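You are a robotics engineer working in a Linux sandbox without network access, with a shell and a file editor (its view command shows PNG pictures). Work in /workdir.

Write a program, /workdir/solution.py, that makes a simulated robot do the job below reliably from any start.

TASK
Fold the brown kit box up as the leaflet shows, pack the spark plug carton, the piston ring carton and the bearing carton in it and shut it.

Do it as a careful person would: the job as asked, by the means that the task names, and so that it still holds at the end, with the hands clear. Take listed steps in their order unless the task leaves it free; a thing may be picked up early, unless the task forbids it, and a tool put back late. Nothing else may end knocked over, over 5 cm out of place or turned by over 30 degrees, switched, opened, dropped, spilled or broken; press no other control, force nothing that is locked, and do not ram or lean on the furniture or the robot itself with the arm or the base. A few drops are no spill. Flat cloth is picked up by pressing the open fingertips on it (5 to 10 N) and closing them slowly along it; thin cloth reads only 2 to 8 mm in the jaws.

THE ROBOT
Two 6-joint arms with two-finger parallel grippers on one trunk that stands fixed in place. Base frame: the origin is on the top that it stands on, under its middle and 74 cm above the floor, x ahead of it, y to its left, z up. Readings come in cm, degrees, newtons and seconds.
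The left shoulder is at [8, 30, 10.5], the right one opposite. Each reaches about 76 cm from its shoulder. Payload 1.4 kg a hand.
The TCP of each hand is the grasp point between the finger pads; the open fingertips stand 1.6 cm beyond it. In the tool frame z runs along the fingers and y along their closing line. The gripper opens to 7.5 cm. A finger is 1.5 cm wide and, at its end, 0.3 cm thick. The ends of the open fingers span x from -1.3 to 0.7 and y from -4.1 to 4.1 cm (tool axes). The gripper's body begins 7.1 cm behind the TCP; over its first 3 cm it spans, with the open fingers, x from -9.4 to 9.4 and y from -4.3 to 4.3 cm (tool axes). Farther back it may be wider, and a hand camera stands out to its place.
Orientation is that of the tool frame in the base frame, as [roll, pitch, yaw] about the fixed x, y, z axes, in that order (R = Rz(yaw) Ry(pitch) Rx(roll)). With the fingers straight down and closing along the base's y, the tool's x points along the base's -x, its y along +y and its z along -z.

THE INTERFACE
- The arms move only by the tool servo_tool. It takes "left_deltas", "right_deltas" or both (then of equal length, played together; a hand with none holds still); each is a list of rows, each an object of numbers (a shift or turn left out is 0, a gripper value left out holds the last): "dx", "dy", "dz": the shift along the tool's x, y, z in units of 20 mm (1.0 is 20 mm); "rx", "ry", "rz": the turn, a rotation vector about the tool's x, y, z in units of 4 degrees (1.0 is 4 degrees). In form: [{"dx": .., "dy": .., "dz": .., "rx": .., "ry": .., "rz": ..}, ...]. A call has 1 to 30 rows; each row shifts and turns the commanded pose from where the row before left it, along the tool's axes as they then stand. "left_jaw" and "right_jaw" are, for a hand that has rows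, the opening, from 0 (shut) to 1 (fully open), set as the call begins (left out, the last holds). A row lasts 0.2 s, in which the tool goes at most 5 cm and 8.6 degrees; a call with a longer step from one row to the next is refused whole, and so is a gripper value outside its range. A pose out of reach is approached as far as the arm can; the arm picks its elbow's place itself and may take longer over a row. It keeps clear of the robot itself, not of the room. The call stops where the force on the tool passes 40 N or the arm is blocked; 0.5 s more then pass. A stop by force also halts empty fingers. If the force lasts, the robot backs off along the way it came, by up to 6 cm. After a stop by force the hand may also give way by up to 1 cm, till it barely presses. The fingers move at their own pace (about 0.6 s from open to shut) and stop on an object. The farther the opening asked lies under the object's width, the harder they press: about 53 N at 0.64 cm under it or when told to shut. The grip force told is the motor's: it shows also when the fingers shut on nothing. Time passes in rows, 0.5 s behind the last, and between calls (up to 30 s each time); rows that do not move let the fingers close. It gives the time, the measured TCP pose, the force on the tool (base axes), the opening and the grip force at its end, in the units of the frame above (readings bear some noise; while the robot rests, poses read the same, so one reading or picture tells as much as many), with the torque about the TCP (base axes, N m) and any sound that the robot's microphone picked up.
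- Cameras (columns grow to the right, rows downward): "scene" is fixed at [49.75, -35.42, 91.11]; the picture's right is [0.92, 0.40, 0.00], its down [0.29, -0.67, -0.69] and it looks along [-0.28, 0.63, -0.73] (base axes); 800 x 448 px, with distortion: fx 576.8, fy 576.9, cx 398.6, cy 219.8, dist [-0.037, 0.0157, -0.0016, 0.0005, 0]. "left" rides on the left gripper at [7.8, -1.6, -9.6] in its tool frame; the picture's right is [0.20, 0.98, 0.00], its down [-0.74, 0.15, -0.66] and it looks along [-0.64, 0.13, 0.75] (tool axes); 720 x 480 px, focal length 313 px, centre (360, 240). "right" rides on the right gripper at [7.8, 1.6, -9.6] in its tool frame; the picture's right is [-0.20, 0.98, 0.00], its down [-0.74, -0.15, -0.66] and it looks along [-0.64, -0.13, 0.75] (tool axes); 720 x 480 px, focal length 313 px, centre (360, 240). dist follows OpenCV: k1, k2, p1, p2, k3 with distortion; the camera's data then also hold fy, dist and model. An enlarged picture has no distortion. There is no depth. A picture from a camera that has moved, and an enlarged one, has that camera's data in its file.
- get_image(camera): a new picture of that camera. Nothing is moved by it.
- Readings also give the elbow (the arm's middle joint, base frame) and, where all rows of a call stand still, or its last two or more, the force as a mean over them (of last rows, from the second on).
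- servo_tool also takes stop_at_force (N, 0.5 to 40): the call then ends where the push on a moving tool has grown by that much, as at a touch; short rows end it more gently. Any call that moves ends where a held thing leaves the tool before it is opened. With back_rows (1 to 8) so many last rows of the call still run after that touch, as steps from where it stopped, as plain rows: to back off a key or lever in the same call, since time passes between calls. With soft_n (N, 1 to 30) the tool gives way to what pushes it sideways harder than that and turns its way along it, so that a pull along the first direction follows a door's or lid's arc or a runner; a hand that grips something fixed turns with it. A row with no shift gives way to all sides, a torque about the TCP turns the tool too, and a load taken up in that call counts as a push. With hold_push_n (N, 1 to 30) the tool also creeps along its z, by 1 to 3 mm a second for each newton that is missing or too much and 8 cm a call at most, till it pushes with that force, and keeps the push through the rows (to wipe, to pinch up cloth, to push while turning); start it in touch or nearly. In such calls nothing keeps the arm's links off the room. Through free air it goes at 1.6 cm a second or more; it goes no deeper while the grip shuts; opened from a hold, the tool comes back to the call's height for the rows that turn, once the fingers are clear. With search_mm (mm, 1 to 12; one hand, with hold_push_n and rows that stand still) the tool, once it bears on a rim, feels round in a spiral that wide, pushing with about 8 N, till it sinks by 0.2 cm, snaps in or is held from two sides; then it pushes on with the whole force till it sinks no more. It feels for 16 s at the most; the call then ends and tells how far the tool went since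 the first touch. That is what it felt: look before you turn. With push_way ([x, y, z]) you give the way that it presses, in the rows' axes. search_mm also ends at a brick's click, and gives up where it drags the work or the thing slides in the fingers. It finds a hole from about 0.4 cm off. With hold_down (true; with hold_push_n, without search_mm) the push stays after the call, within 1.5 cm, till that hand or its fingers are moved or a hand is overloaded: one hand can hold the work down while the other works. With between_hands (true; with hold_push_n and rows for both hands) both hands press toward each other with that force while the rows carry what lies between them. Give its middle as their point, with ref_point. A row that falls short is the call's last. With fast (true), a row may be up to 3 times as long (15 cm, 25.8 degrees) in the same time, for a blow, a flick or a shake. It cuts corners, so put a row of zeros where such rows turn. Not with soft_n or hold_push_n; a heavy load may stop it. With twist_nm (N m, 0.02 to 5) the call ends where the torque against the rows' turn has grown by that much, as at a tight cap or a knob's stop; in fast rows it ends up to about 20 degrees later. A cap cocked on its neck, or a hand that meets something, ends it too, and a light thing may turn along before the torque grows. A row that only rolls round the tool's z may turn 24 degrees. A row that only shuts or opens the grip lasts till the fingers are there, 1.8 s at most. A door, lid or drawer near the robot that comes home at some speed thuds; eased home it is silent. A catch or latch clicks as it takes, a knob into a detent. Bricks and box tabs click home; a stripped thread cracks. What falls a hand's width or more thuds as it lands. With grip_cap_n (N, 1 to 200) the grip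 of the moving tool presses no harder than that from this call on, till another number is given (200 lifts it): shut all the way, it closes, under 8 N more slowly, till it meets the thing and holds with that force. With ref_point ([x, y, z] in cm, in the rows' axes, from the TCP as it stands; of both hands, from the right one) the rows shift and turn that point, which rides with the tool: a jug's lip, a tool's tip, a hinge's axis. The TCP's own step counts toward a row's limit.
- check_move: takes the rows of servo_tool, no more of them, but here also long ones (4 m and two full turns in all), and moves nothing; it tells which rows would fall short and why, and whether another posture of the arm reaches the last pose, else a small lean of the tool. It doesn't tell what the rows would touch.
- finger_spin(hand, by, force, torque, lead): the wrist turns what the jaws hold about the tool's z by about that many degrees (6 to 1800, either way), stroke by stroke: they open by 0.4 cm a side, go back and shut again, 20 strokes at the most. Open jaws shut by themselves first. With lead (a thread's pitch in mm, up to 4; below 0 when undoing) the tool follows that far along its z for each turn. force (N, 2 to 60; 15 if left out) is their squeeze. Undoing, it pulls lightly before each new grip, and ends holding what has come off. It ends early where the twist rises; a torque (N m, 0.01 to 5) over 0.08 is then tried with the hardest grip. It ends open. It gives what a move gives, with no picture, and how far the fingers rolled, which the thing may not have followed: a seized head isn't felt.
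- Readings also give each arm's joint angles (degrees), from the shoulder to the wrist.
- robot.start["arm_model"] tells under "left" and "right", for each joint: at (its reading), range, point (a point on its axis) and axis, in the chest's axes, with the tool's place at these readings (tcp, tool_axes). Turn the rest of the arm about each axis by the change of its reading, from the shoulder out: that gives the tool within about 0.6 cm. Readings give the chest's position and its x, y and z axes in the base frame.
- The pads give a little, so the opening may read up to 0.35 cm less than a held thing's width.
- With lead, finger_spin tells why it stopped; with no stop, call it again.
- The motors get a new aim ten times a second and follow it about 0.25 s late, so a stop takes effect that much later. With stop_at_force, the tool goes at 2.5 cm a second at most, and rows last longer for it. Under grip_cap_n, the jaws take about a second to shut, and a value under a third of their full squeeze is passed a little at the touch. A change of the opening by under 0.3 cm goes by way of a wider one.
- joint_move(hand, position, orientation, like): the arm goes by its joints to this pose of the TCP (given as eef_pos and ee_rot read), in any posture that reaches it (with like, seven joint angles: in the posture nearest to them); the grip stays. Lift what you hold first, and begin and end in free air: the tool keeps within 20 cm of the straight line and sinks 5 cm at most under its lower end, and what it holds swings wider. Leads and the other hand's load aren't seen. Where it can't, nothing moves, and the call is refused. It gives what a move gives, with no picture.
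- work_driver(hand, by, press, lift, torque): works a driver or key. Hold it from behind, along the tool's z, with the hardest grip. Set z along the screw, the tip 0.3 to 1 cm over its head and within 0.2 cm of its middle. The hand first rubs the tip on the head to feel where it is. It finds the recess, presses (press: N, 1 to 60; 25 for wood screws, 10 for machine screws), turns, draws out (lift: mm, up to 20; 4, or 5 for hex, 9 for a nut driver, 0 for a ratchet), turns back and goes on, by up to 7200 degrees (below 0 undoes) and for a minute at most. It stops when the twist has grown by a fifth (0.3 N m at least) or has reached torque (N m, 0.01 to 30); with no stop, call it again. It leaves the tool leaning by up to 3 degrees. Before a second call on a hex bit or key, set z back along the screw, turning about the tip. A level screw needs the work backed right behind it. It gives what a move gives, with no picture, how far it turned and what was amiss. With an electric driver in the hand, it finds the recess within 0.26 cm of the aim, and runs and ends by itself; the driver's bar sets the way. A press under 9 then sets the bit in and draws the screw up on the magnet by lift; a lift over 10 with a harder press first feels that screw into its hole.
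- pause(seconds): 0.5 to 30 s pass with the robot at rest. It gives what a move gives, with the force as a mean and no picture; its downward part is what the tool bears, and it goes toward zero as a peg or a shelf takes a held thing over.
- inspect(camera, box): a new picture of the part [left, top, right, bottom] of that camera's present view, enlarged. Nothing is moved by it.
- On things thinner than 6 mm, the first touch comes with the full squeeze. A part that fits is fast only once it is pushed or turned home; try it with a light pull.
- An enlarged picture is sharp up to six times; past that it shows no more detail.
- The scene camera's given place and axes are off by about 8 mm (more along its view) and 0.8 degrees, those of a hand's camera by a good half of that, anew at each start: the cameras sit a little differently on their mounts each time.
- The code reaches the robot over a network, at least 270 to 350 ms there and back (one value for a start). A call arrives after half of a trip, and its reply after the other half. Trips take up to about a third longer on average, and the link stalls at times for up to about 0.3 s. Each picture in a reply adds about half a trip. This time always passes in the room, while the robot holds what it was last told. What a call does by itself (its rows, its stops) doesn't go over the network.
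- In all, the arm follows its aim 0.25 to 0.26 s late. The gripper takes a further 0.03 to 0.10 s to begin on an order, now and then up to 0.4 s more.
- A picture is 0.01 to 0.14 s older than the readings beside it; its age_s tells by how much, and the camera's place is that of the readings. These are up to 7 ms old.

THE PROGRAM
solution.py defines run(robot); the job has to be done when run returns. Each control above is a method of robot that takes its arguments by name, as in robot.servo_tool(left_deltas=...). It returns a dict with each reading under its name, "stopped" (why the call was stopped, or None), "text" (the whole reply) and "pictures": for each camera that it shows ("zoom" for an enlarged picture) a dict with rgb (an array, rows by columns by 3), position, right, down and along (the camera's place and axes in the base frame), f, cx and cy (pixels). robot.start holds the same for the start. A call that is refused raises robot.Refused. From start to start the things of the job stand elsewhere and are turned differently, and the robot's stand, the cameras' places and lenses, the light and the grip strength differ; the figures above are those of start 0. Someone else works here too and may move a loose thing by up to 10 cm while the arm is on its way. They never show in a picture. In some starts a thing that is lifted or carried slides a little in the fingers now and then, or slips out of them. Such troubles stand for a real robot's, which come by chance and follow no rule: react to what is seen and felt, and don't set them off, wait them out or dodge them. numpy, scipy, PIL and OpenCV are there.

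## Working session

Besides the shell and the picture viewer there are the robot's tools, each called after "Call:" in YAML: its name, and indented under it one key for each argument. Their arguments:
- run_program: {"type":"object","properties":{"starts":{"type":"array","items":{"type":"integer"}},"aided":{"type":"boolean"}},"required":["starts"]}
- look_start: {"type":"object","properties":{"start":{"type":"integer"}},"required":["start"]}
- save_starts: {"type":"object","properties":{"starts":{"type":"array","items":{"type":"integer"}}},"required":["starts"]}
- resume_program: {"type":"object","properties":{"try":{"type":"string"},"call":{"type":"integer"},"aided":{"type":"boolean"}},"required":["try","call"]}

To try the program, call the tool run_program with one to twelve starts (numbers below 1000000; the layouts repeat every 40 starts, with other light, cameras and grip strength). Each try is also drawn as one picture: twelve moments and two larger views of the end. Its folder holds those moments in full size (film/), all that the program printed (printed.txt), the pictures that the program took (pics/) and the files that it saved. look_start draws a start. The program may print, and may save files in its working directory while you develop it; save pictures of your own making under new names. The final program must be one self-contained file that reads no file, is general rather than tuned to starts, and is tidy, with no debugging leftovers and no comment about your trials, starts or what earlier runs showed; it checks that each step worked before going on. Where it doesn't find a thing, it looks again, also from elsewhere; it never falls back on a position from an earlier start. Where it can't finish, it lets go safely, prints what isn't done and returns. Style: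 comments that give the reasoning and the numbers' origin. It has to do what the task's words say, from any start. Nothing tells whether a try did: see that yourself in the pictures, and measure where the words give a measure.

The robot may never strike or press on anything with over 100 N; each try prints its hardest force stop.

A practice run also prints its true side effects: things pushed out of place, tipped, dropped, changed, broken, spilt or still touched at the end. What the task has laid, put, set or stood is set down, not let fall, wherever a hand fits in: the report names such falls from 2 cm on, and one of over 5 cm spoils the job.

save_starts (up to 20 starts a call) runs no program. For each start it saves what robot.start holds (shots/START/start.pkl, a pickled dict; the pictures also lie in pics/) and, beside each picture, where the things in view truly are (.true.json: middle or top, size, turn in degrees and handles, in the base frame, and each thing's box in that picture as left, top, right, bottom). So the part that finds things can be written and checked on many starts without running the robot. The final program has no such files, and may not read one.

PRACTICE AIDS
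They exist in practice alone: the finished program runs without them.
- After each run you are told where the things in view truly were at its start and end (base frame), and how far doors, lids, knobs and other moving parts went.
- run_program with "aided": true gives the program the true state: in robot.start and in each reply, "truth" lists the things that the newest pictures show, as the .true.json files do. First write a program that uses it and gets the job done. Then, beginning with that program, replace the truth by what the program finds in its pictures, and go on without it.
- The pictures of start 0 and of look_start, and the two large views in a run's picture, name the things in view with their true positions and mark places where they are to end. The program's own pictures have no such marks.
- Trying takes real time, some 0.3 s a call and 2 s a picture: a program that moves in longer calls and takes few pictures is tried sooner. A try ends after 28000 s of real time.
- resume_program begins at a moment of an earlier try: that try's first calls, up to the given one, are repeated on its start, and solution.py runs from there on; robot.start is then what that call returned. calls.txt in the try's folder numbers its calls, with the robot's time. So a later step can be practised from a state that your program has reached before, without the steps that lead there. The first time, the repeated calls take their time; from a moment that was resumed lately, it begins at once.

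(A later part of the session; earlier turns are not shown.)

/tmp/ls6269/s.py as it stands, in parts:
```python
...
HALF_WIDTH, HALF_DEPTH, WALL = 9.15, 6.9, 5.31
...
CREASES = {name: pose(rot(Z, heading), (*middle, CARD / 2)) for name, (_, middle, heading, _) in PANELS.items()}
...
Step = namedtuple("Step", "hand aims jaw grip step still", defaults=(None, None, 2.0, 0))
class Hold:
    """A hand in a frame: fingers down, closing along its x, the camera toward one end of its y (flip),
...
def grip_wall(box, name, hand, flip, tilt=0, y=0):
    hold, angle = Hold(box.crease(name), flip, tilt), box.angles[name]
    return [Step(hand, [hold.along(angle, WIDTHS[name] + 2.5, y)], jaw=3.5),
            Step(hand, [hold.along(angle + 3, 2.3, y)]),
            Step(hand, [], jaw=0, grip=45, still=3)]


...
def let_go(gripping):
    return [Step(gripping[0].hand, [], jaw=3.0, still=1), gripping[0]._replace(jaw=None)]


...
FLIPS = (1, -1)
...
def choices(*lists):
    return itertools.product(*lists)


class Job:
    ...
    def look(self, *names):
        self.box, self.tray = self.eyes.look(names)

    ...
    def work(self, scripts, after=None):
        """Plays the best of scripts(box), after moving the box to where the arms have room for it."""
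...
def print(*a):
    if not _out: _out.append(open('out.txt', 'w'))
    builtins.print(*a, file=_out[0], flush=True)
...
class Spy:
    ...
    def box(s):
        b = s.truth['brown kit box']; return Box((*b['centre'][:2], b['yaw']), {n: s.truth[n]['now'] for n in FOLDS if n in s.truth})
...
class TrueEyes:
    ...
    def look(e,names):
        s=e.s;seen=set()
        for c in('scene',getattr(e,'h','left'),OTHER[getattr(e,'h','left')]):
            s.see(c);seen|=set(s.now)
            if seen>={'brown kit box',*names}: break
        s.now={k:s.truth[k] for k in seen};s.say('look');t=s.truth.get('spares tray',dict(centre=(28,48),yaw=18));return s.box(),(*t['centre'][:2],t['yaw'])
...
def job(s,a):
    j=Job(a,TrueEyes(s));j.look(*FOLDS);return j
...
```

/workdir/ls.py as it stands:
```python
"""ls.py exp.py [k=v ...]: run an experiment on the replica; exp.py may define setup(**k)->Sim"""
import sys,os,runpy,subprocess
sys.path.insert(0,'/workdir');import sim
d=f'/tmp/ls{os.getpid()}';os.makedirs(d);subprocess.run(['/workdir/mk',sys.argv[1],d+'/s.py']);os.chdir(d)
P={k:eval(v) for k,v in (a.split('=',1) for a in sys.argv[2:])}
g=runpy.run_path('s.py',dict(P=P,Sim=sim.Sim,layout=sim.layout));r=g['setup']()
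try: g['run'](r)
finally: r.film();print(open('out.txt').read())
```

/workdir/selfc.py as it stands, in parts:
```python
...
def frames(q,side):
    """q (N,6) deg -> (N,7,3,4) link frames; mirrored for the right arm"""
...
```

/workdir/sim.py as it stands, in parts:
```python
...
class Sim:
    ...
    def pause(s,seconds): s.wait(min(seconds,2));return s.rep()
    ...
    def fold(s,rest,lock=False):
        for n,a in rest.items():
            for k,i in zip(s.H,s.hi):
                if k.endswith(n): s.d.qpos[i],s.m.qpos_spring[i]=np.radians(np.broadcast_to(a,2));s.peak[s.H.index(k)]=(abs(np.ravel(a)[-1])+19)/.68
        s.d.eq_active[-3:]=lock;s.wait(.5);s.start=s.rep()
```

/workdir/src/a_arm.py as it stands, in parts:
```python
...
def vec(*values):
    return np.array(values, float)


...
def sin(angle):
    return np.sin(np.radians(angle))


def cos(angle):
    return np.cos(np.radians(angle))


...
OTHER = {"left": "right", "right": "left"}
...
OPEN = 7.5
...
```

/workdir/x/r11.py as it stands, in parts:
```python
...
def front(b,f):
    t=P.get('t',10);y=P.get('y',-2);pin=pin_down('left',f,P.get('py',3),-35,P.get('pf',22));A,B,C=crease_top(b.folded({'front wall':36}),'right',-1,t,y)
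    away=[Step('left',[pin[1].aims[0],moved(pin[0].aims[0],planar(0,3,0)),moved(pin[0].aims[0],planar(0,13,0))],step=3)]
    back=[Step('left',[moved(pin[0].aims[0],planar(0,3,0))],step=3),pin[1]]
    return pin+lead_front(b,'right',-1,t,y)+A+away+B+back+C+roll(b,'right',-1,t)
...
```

View /workdir/v/a.png

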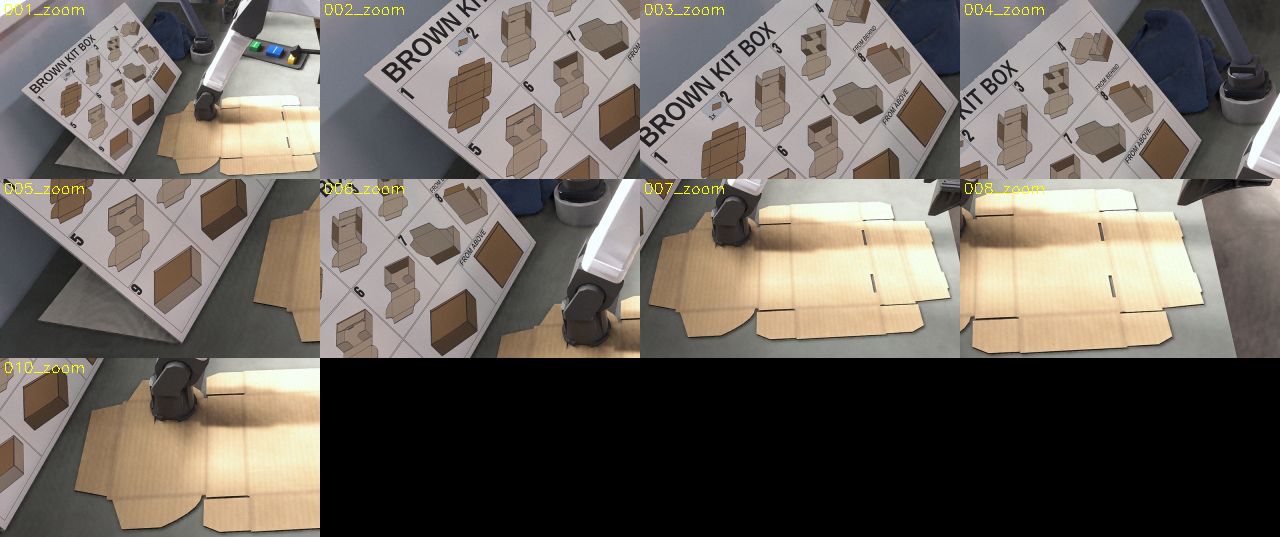

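```bash
cd /workdir
cat > x/lid.py <<'E'
def setup():
    r=Sim(P.get('at',(24,-8,10)),(30,60,0),err=P.get('err',0),seed=P.get('seed',0),mu=P.get('mu',.8),kc=P.get('kc',.02))
    r.fold({'side':(90,86),'front ear':(90,85),'back ear':(92,88),'front wall':(90,46),'wall top':(88,56),'inner wall':(92,56),'wing':(91,86),'flap':(62,58)});r.m.body('base').mass+=.15;return r
def on_lid(wall,lid,along,flap=0,beyond=0,off=0):
    parts=((WALL,wall),(along,wall+lid),(beyond,wall+lid+flap),(off,wall+lid+flap-90))
    return sum(length*vec(cos(angle),0,sin(angle)) for length,angle in parts)
LID=12.8
def hold_front(hand,flip,tilt,y=0):
    hold=Hold(CREASES['front wall'],flip,tilt)
    return [Step(hand,[hold.at(-.33,y,8.5)],jaw=3.5),Step(hand,[hold.at(-.33,y,2.8)]),Step(hand,[],jaw=0,grip=45,still=3),Step(hand,[hold.at(-.33,y,2.8,push=-15*Z)])]
def lead_lid(box,hand,flip,tilt,y=0):
    hold=Hold(CREASES['back wall'],flip,tilt);f=box.angles['lid flap'];top=P.get('b',72)
    def at(wall,flap,beyond=2.3,force=0): return hold.at(*on_lid(wall,wall/12,LID,flap,beyond)+y*Y,90-wall*13/12-flap,push=force*vec(-sin(wall),0,cos(wall)))
    return grip_wall(box,'lid flap',hand,flip,tilt,y)+[Step(hand,[at(w,g,force=1.5) for w,g in np.linspace((0,f),(top,46),8)[1:]],still=12),
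        Step(hand,[at(.75*top,52),at(.5*top,58)]),Step(hand,[],jaw=3.5,still=1),Step(hand,[at(.5*top,58,6.5)])]
def shut(box,hand,flip,tilt,flip2,tilt2):
    hold=Hold(CREASES['back wall'],flip,tilt);front=Hold(CREASES['back wall'],flip2,tilt2);other=OTHER[hand]
    b,l,f=(box.angles[n] for n in('back wall','lid','lid flap'));s=6.3;rho=P.get('rho',2.6)
    def at(wall,lid,opening=OPEN,along=s,off=.2,force=3,lean=None):
        t=wall+lid
        return hold.at(*on_lid(wall,lid,along,off=off),np.clip(112-t,43,70) if lean is None else lean,-opening/2,force*vec(-sin(t),0,cos(t)))
    def tuck(lid,flap,off=.2,force=7):
        return front.at(*on_lid(89,lid,LID,flap,rho,off),-52,push=force*vec(.95,0,-.3))
    return [Step(other,[front.at(-16.5,0,5,-52)],jaw=0),Step(other,[front.at(-14.3,0,2,-52)]),
        Step(hand,[at(b,l,0,16,2.5,0)],jaw=0),
        Step(hand,[at(b,l,0,off=2,force=0)]+[at(w,l,0,force=2) for w in np.linspace(b,80,5)]),
        Step(hand,[at(88,15)],jaw=OPEN,step=1),
        Step(hand,[at(91,25),at(91,35),at(91,45),at(91,56)],step=1,still=1),
        Step(other,[front.at(-18,0,7,-52),front.at(-17.5,0,12.5,-52),tuck(55,f,1.2,0)]),
        Step(other,[tuck(56,f+5,force=3),tuck(61,88),tuck(65,108)],step=1,still=1),
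        Step(other,[tuck(73,104)],step=.7),
        Step(hand,[at(90,70,lean=32),at(90,78,lean=28,force=8)],step=1),
        Step(other,[front.at(-16.5,0,9,-52)]),
        Step(hand,[at(90,90,lean=15,force=16)],step=1,still=4),
        Step(hand,[at(90,90,lean=15,off=5,force=0)])]
def exp(s,a):
    j=job(s,a);j.eyes.verbose=1;j.eyes.view=dict(az=-14,el=15,at=(0,4,8),dist=60,c=1)
    T=(0,20,-20,35,-35)
    j.work(lambda b:[h+lead_lid(b,'left',f2,t2)+let_go(h) for f,t,f2,t2 in choices(FLIPS,T[:3],FLIPS,T) for h in[hold_front('right',f,t)]]);j.look()
    j.work(lambda b:[shut(b,'left',*w) for w in choices(FLIPS,T[:3],FLIPS,T[:3])]);s.pause(seconds=2);j.look()
    print('RES',*['%.0f'%j.box.angles[n] for n in('back wall','lid','lid flap','left lid wing')])
    if s.local: del s.r.frames[:7]
E
sed -i "s/s\/'\[a-z \]\*.left finger-\*1': \[0-9.\]\*,\* \*\/\/g; //" fl; time python3 ls.py x/lid.py | ./fl | sed 's/\([lr]fe\|[lr]s\|fw\|iw\|wt\)=[0-9]* //g; s/\(base\|fw\|[lr]fe\|iw\)\/\(iw\|[lr]fe\|wt\): [0-9.]*,* *//g'
```

```text
1 look | [24.0,-8.0,0.1] 10  llw=88 lf=60 rlw=88 
goal [ 22.  -1. -30.] [3.71] here -1.1
2  r[8.8,-0.8,8.2] F[0.1,-2.5,2.7] o3.5 | [24.0,-8.0,0.1] 10  llw=88 rlw=88 lf=60 {}
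3  r[8.9,-0.2,2.7] F[3.3,-4.2,2.3] o3.5 | [24.0,-8.0,0.1] 10  llw=88 rlw=88 lf=60 {}
4  r[9.0,-0.5,3.1] F[1.3,-0.3,2.1] o0.26 | [23.7,-8.1,0.3] 11 1 llw=88 rlw=88 lf=60 {base/right back ear: 3.7, left finger1/right side: 43.4, left finger-1/right side: 43.4,
5  r[9.0,-0.5,2.5] F[-0.2,-0.1,-0.8] o0.08 | [21.4,-0.6,0.4] -30 1 llw=88 rlw=88 lf=60 {left finger1/right side: 27.1, left finger-1/right side: 53.4}
6  r[9.1,-0.6,2.6] F[0.2,-0.1,-0.9] o3.0 | [21.5,-0.6,0.1] -30  llw=88 rlw=88 lf=60 {}
7  r[10.2,-0.9,8.2] F[-8.7,1.9,-3.9] o3.0 | [21.5,-0.6,0.1] -30  llw=88 rlw=88 lf=60 {}
8 look | [21.5,-0.6,0.1] -30  llw=88 lf=60 rlw=88 
10  r[-0.7,-6.6,9.0] F[2.8,4.7,2.3] o3.5 | [21.5,-0.6,0.1] -30  llw=88 rlw=88 lf=60 {}
11  r[-1.0,-8.6,4.1] F[2.2,-2.2,9.0] o3.52 | [21.5,-0.2,0.2] -31  llw=88 rlw=88 lf=60 {iw/B: 6.0}
12  r[-1.0,-12.5,3.7] F[0.5,-1.4,5.5] o0.25 | [23.4,3.6,0.2] -30  llw=88 rlw=88 lf=60 {iw/A: 39.8, iw/B: 43.9}
13  r[-1.0,-12.5,3.6] F[0.6,-0.9,20.2] o0.25 | [23.5,3.6,0.2] -30  llw=88 rlw=88 lf=60 {iw/A: 39.7, iw/B: 44.8}
14  r[0.5,23.8,6.2] F[-0.5,2.3,2.5] o3.5 | [23.5,3.6,0.2] -30  llw=88 rlw=88 lf=60 {iw/A: 42.2, iw/B: 43.4}
15  r[0.9,21.3,2.5] F[2.2,5.7,1.0] o3.5 | [23.6,3.6,0.2] -29  llw=88 rlw=88 lf=60 {iw/A: 40.8, iw/B: 43.2}
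16  r[1.0,21.6,2.5] F[2.4,4.9,0.4] o-0.02 | [23.7,3.5,0.2] -29  llw=88 rlw=88 lf=60 {iw/A: 34.6, iw/B: 37.3}
17  r[0.9,4.1,19.6] F[-1.7,4.5,-4.4] o-0.02 | [23.9,3.6,0.2] -29  llw=88 rlw=88 lf=60 {iw/A: 39.4, iw/B: 41.0}
18  r[0.4,16.1,14.0] F[4.3,-2.9,3.8] o-0.02 | [24.1,3.6,0.2] -29  llw=88 rlw=88 lf=60 {iw/A: 39.1, iw/B: 41.0}
19  r[0.6,15.8,14.0] F[4.2,-2.0,3.5] o3.5 | [24.1,3.6,0.2] -29  llw=88 rlw=88 lf=60 {iw/A: 40.2, iw/B: 43.1}
20  r[0.8,15.4,18.2] F[-3.9,2.7,-4.3] o3.5 | [24.2,3.6,0.2] -29  llw=88 rlw=88 lf=60 {iw/A: 37.1, iw/B: 38.3}
21  r[0.1,-13.7,0.6] F[2.2,0.6,4.9] o2.99 | [24.2,3.7,0.1] -29  llw=88 rlw=88 lf=60 {fw/A: 5.3}
22  r[-0.9,-11.4,8.9] F[0.5,-1.2,-3.0] o3.0 | [24.2,3.7,0.1] -29  llw=88 rlw=88 lf=60 {}
23 look | [24.2,3.7,0.1] -29  llw=88 lf=60 rlw=88 
goal [ 26.   2. -10.] [3.6] here -0.2
25  r[9.5,-0.7,8.0] F[0.4,0.1,0.6] o3.5 | [24.2,3.7,0.1] -29  llw=88 rlw=88 lf=60 {}
26  r[8.7,-0.4,2.7] F[6.3,-0.2,1.9] o3.5 | [24.2,3.7,0.1] -29  llw=88 rlw=88 lf=60 {}
27  r[9.1,-0.6,2.9] F[0.2,0.5,0.8] o0.27 | [23.8,4.0,0.3] -28 1 llw=88 rlw=88 lf=60 {left finger1/right side: 21.3, left finger-1/right side: 35.6}
28  r[9.1,-0.5,2.2] F[0.5,0.1,-0.3] o0.15 | [26.0,2.4,0.3] -10 1 llw=88 rlw=88 lf=60 {left finger1/right side: 42.0, left finger-1/right side: 42.0}
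29  r[9.3,-0.6,2.3] F[0.5,-0.0,-0.5] o3.0 | [26.0,2.4,0.1] -10  llw=88 rlw=88 lf=60 {}
30  r[9.6,-1.2,8.2] F[-7.6,2.9,-3.4] o3.0 | [26.0,2.4,0.1] -10  llw=88 rlw=88 lf=60 {}
31 look | [26.0,2.4,0.1] -10  llw=88 lf=60 rlw=88 
33  r[-0.4,-9.7,5.5] F[0.8,-3.7,6.4] o-0.02 | [26.0,2.4,0.1] -10  llw=88 rlw=88 lf=60 {iw/B: 1.1}
34  r[-0.3,-6.9,3.2] F[1.6,-2.8,8.3] o-0.02 | [26.0,2.4,0.1] -10  llw=88 rlw=88 lf=60 {iw/B: 2.8}
  ! 35 ["ARM TOUCH {(left4, spares tray): 58.0}"]
35  r[0.7,28.6,3.2] F[-10.3,-17.0,35.4] o-0.02 | [26.1,2.4,0.1] -10  llw=88 rlw=88 lf=60 {iw/B: 2.7}
  ! 36 ["ARM TOUCH {(left4, spares tray): 39.0, (left6, world): 60.7, (iw, right6): 3.3, (rfe, right6): 3.6}"]
36  r[2.1,17.9,13.3] F[0.5,6.7,1.8] o-0.02 | [24.6,-6.6,0.1] -6  llw=88 rlw=88 lf=72 lid=51 bw=11 {rfe/right6: 1.0, iw/right6: 2.1, left finger1/lid flap: 2.6, left finger-1/lid flap: 3.5}
  ! 37 ["ARM TOUCH {(rfe, right6): 2.3, (iw, right6): 2.5}"]
37  r[2.4,17.2,10.7] F[0.7,5.6,8.3] o7.5 | [24.6,-6.6,0.1] -6  llw=88 rlw=88 lf=72 lid=76 {rfe/right6: 1.3, iw/right6: 2.1, left finger-1/lid flap: 5.1}
  ! 38 ["ARM TOUCH {(rfe, right6): 4.5, (iw, right6): 2.3}"]
38  r[2.6,11.7,10.3] F[0.6,2.6,12.9] o7.5 | [24.6,-6.6,0.1] -7  llw=88 rlw=88 lf=81 lid=99 {rfe/right6: 2.8, iw/right6: 1.7, left finger-1/lid flap: 8.9}
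  ! 39 ["ARM TOUCH {(rfe, right6): 2.9, (iw, right6): 1.8}"]
39  r[-0.2,2.8,12.8] F[-3.2,-4.5,-1.3] o-0.02 | [24.6,-6.6,0.1] -7  llw=88 rlw=88 lf=81 lid=99 {left finger-1/lid flap: 8.8}
40  r[0.5,4.8,9.1] F[1.5,-2.3,3.7] o-0.02 | [24.6,-6.6,0.1] -7  llw=88 rlw=88 lf=81 lid=99 {left finger-1/lid flap: 8.8}
41  r[0.3,4.4,7.5] F[-1.1,1.0,4.1] o-0.02 | [24.6,-6.6,0.1] -7  llw=88 rlw=88 lf=81 lid=99 {left finger-1/lid flap: 8.8}
42  r[2.6,10.5,9.9] F[-5.1,4.4,14.8] o7.5 | [24.6,-7.2,0.1] -7  llw=88 rlw=59 lf=102 lid=107 {left back ear/left lid wing: 3.0, right back ear/right lid wing: 2.3, left finger-1/lid flap: 14.0}
43  r[-0.1,0.3,9.3] F[-1.2,3.9,-4.4] o-0.02 | [24.6,-7.2,0.1] -7  llw=88 rlw=58 lf=102 lid=108 {left back ear/left lid wing: 3.2, right back ear/right lid wing: 3.5, left finger-1/lid flap: 13.8}
44  r[2.5,6.5,7.3] F[-0.9,-6.2,15.5] o7.5 | [25.2,-4.2,0.1] -6  llw=106 rlw=21 lf=112 lid=130 {left back ear/left lid wing: 0.8, right lid wing/right side: 0.9, back wall/left lid wing: 31.5, left finger-1/lid flap: 
45  r[2.3,7.4,10.5] F[-0.1,-0.8,-2.1] o7.5 | [24.8,-1.5,0.1] -6  llw=102 rlw=32 lf=68 lid=117 bw=6 {left back ear/left lid wing: 0.7, left finger-1/lid flap: 1.5}
47 look | [24.8,-1.5,0.1] -6  llw=102 lf=68 rlw=32 lid=117 bw=5 
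RES 5 117 68 102
clock 87.75999999997687

real	0m35.491s
user	0m34.386s
sys	0m1.106s
```

View /workdir/v/a.png

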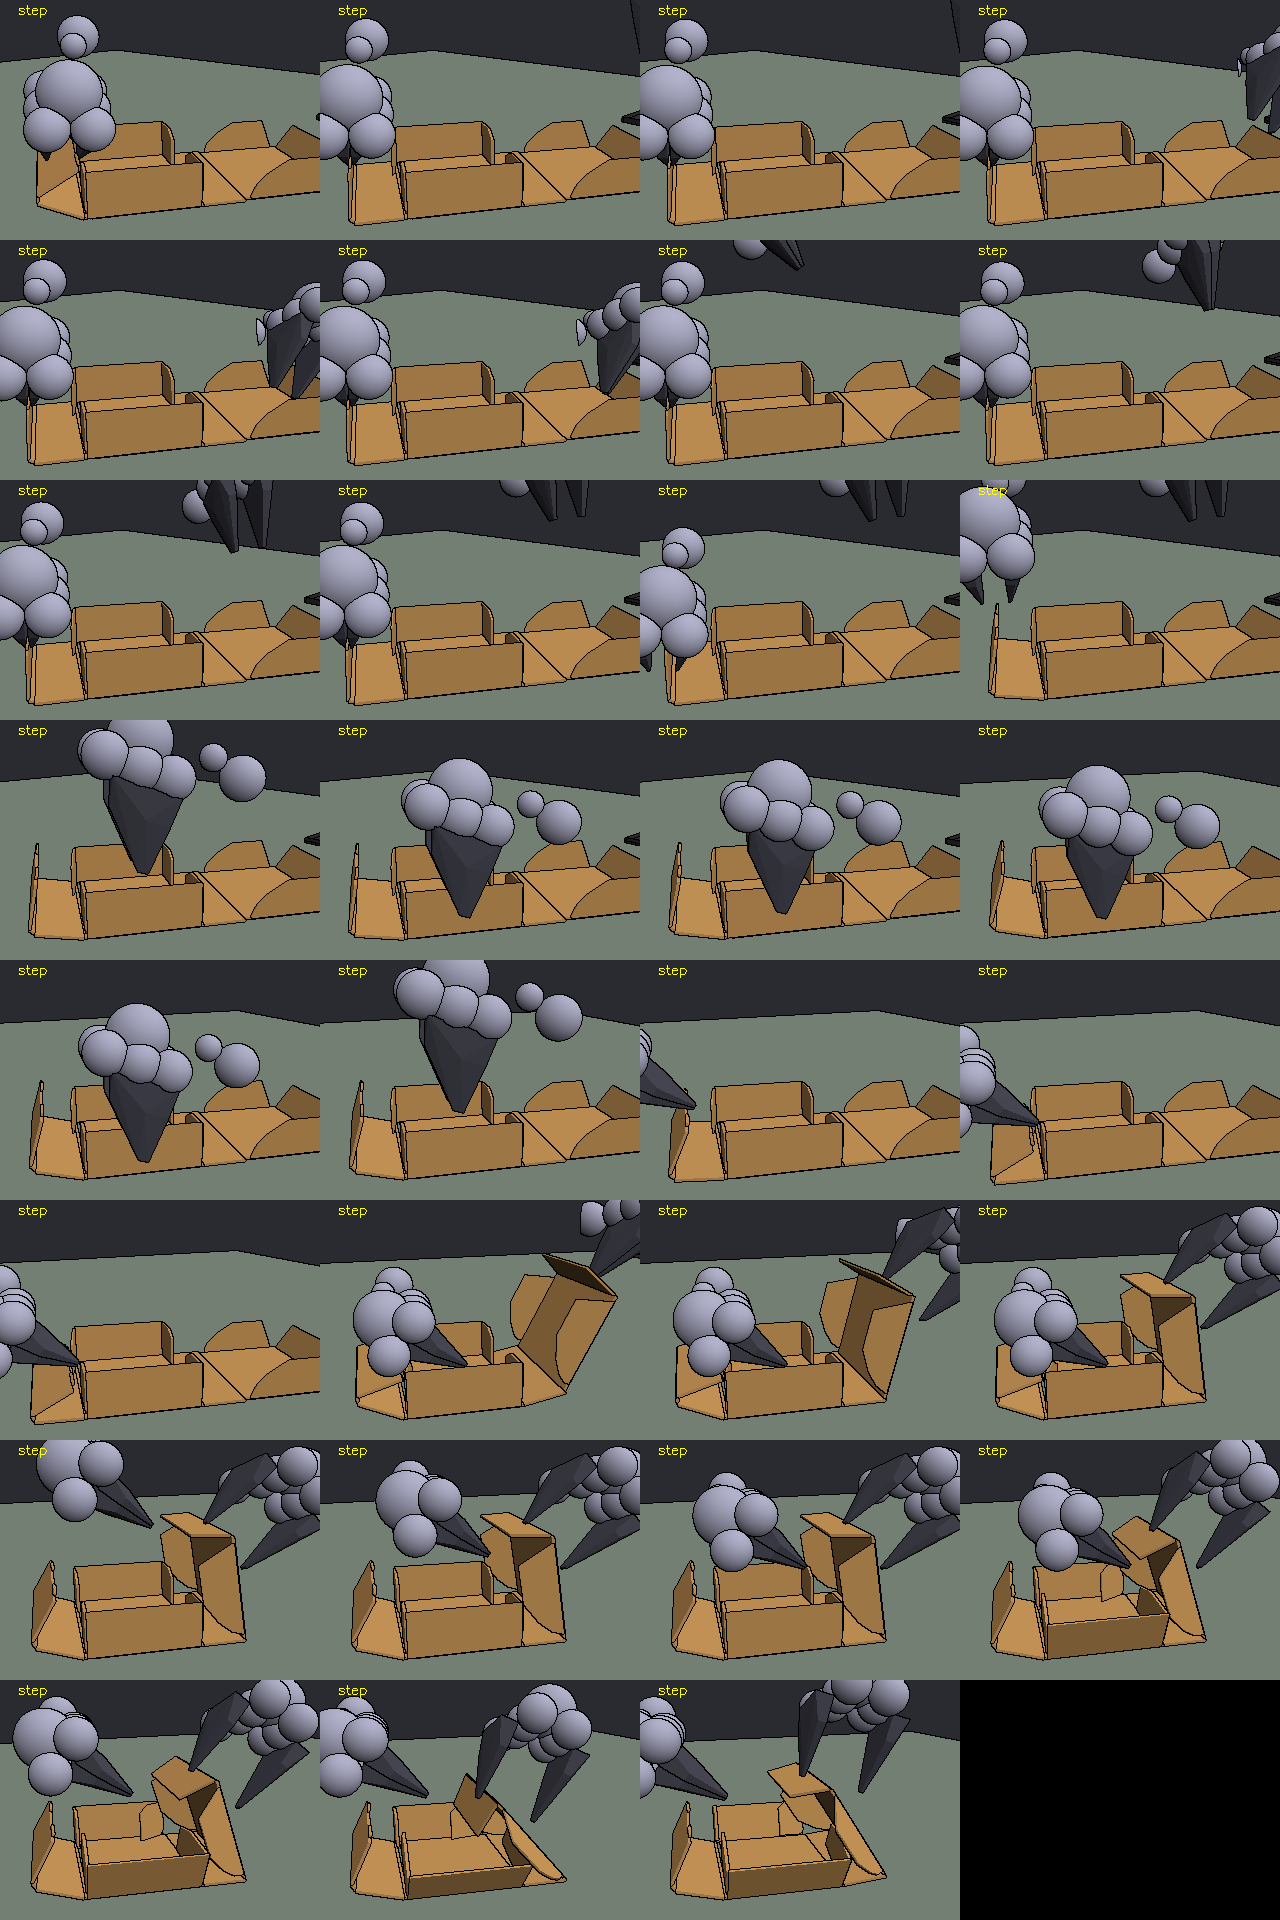

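```bash
cd /workdir && ls && wc -l src/*.py x/*.py *.py
```

```text
dry.py
e1.py
e2.py
e3.py
fl
kfit.py
kin.py
lb.py
lg.py
lib0.py
ls.py
mk
mont.py
old
pics
plan.py
pnp.py
pr
rect0.py
runs
selfc.py
selffit.py
shots
sim.py
solution.py
spheres.npy
src
st.py
start0
t1.py
t2.py
top.py
v
x
   194 src/a_arm.py
    72 src/b_box.py
   133 src/c_rig.py
    53 src/dev.py
   207 src/e_fold.py
   138 src/f_job.py
     6 x/ear.py
    24 x/lib.py
    42 x/lid.py
     8 x/r1.py
    54 x/r10.py
    48 x/r11.py
     5 x/r2.py
     7 x/r3.py
    12 x/r4.py
     7 x/r5.py
    14 x/r6.py
     7 x/r7.py
    18 x/r8.py
     8 x/r9.py
     7 x/roll.py
    35 x/roll2.py
    51 x/roll3.py
    20 x/scoop.py
    20 x/side.py
     9 x/tip.py
    30 dry.py
    18 e1.py
    22 e2.py
    40 e3.py
    33 kfit.py
    21 kin.py
    15 lb.py
    13 lg.py
   104 lib0.py
     8 ls.py
    12 mont.py
    19 plan.py
    55 pnp.py
    11 rect0.py
    14 selfc.py
    48 selffit.py
   141 sim.py
   869 solution.py
    35 st.py
    24 t1.py
    26 t2.py
    14 top.py
  2771 total
```

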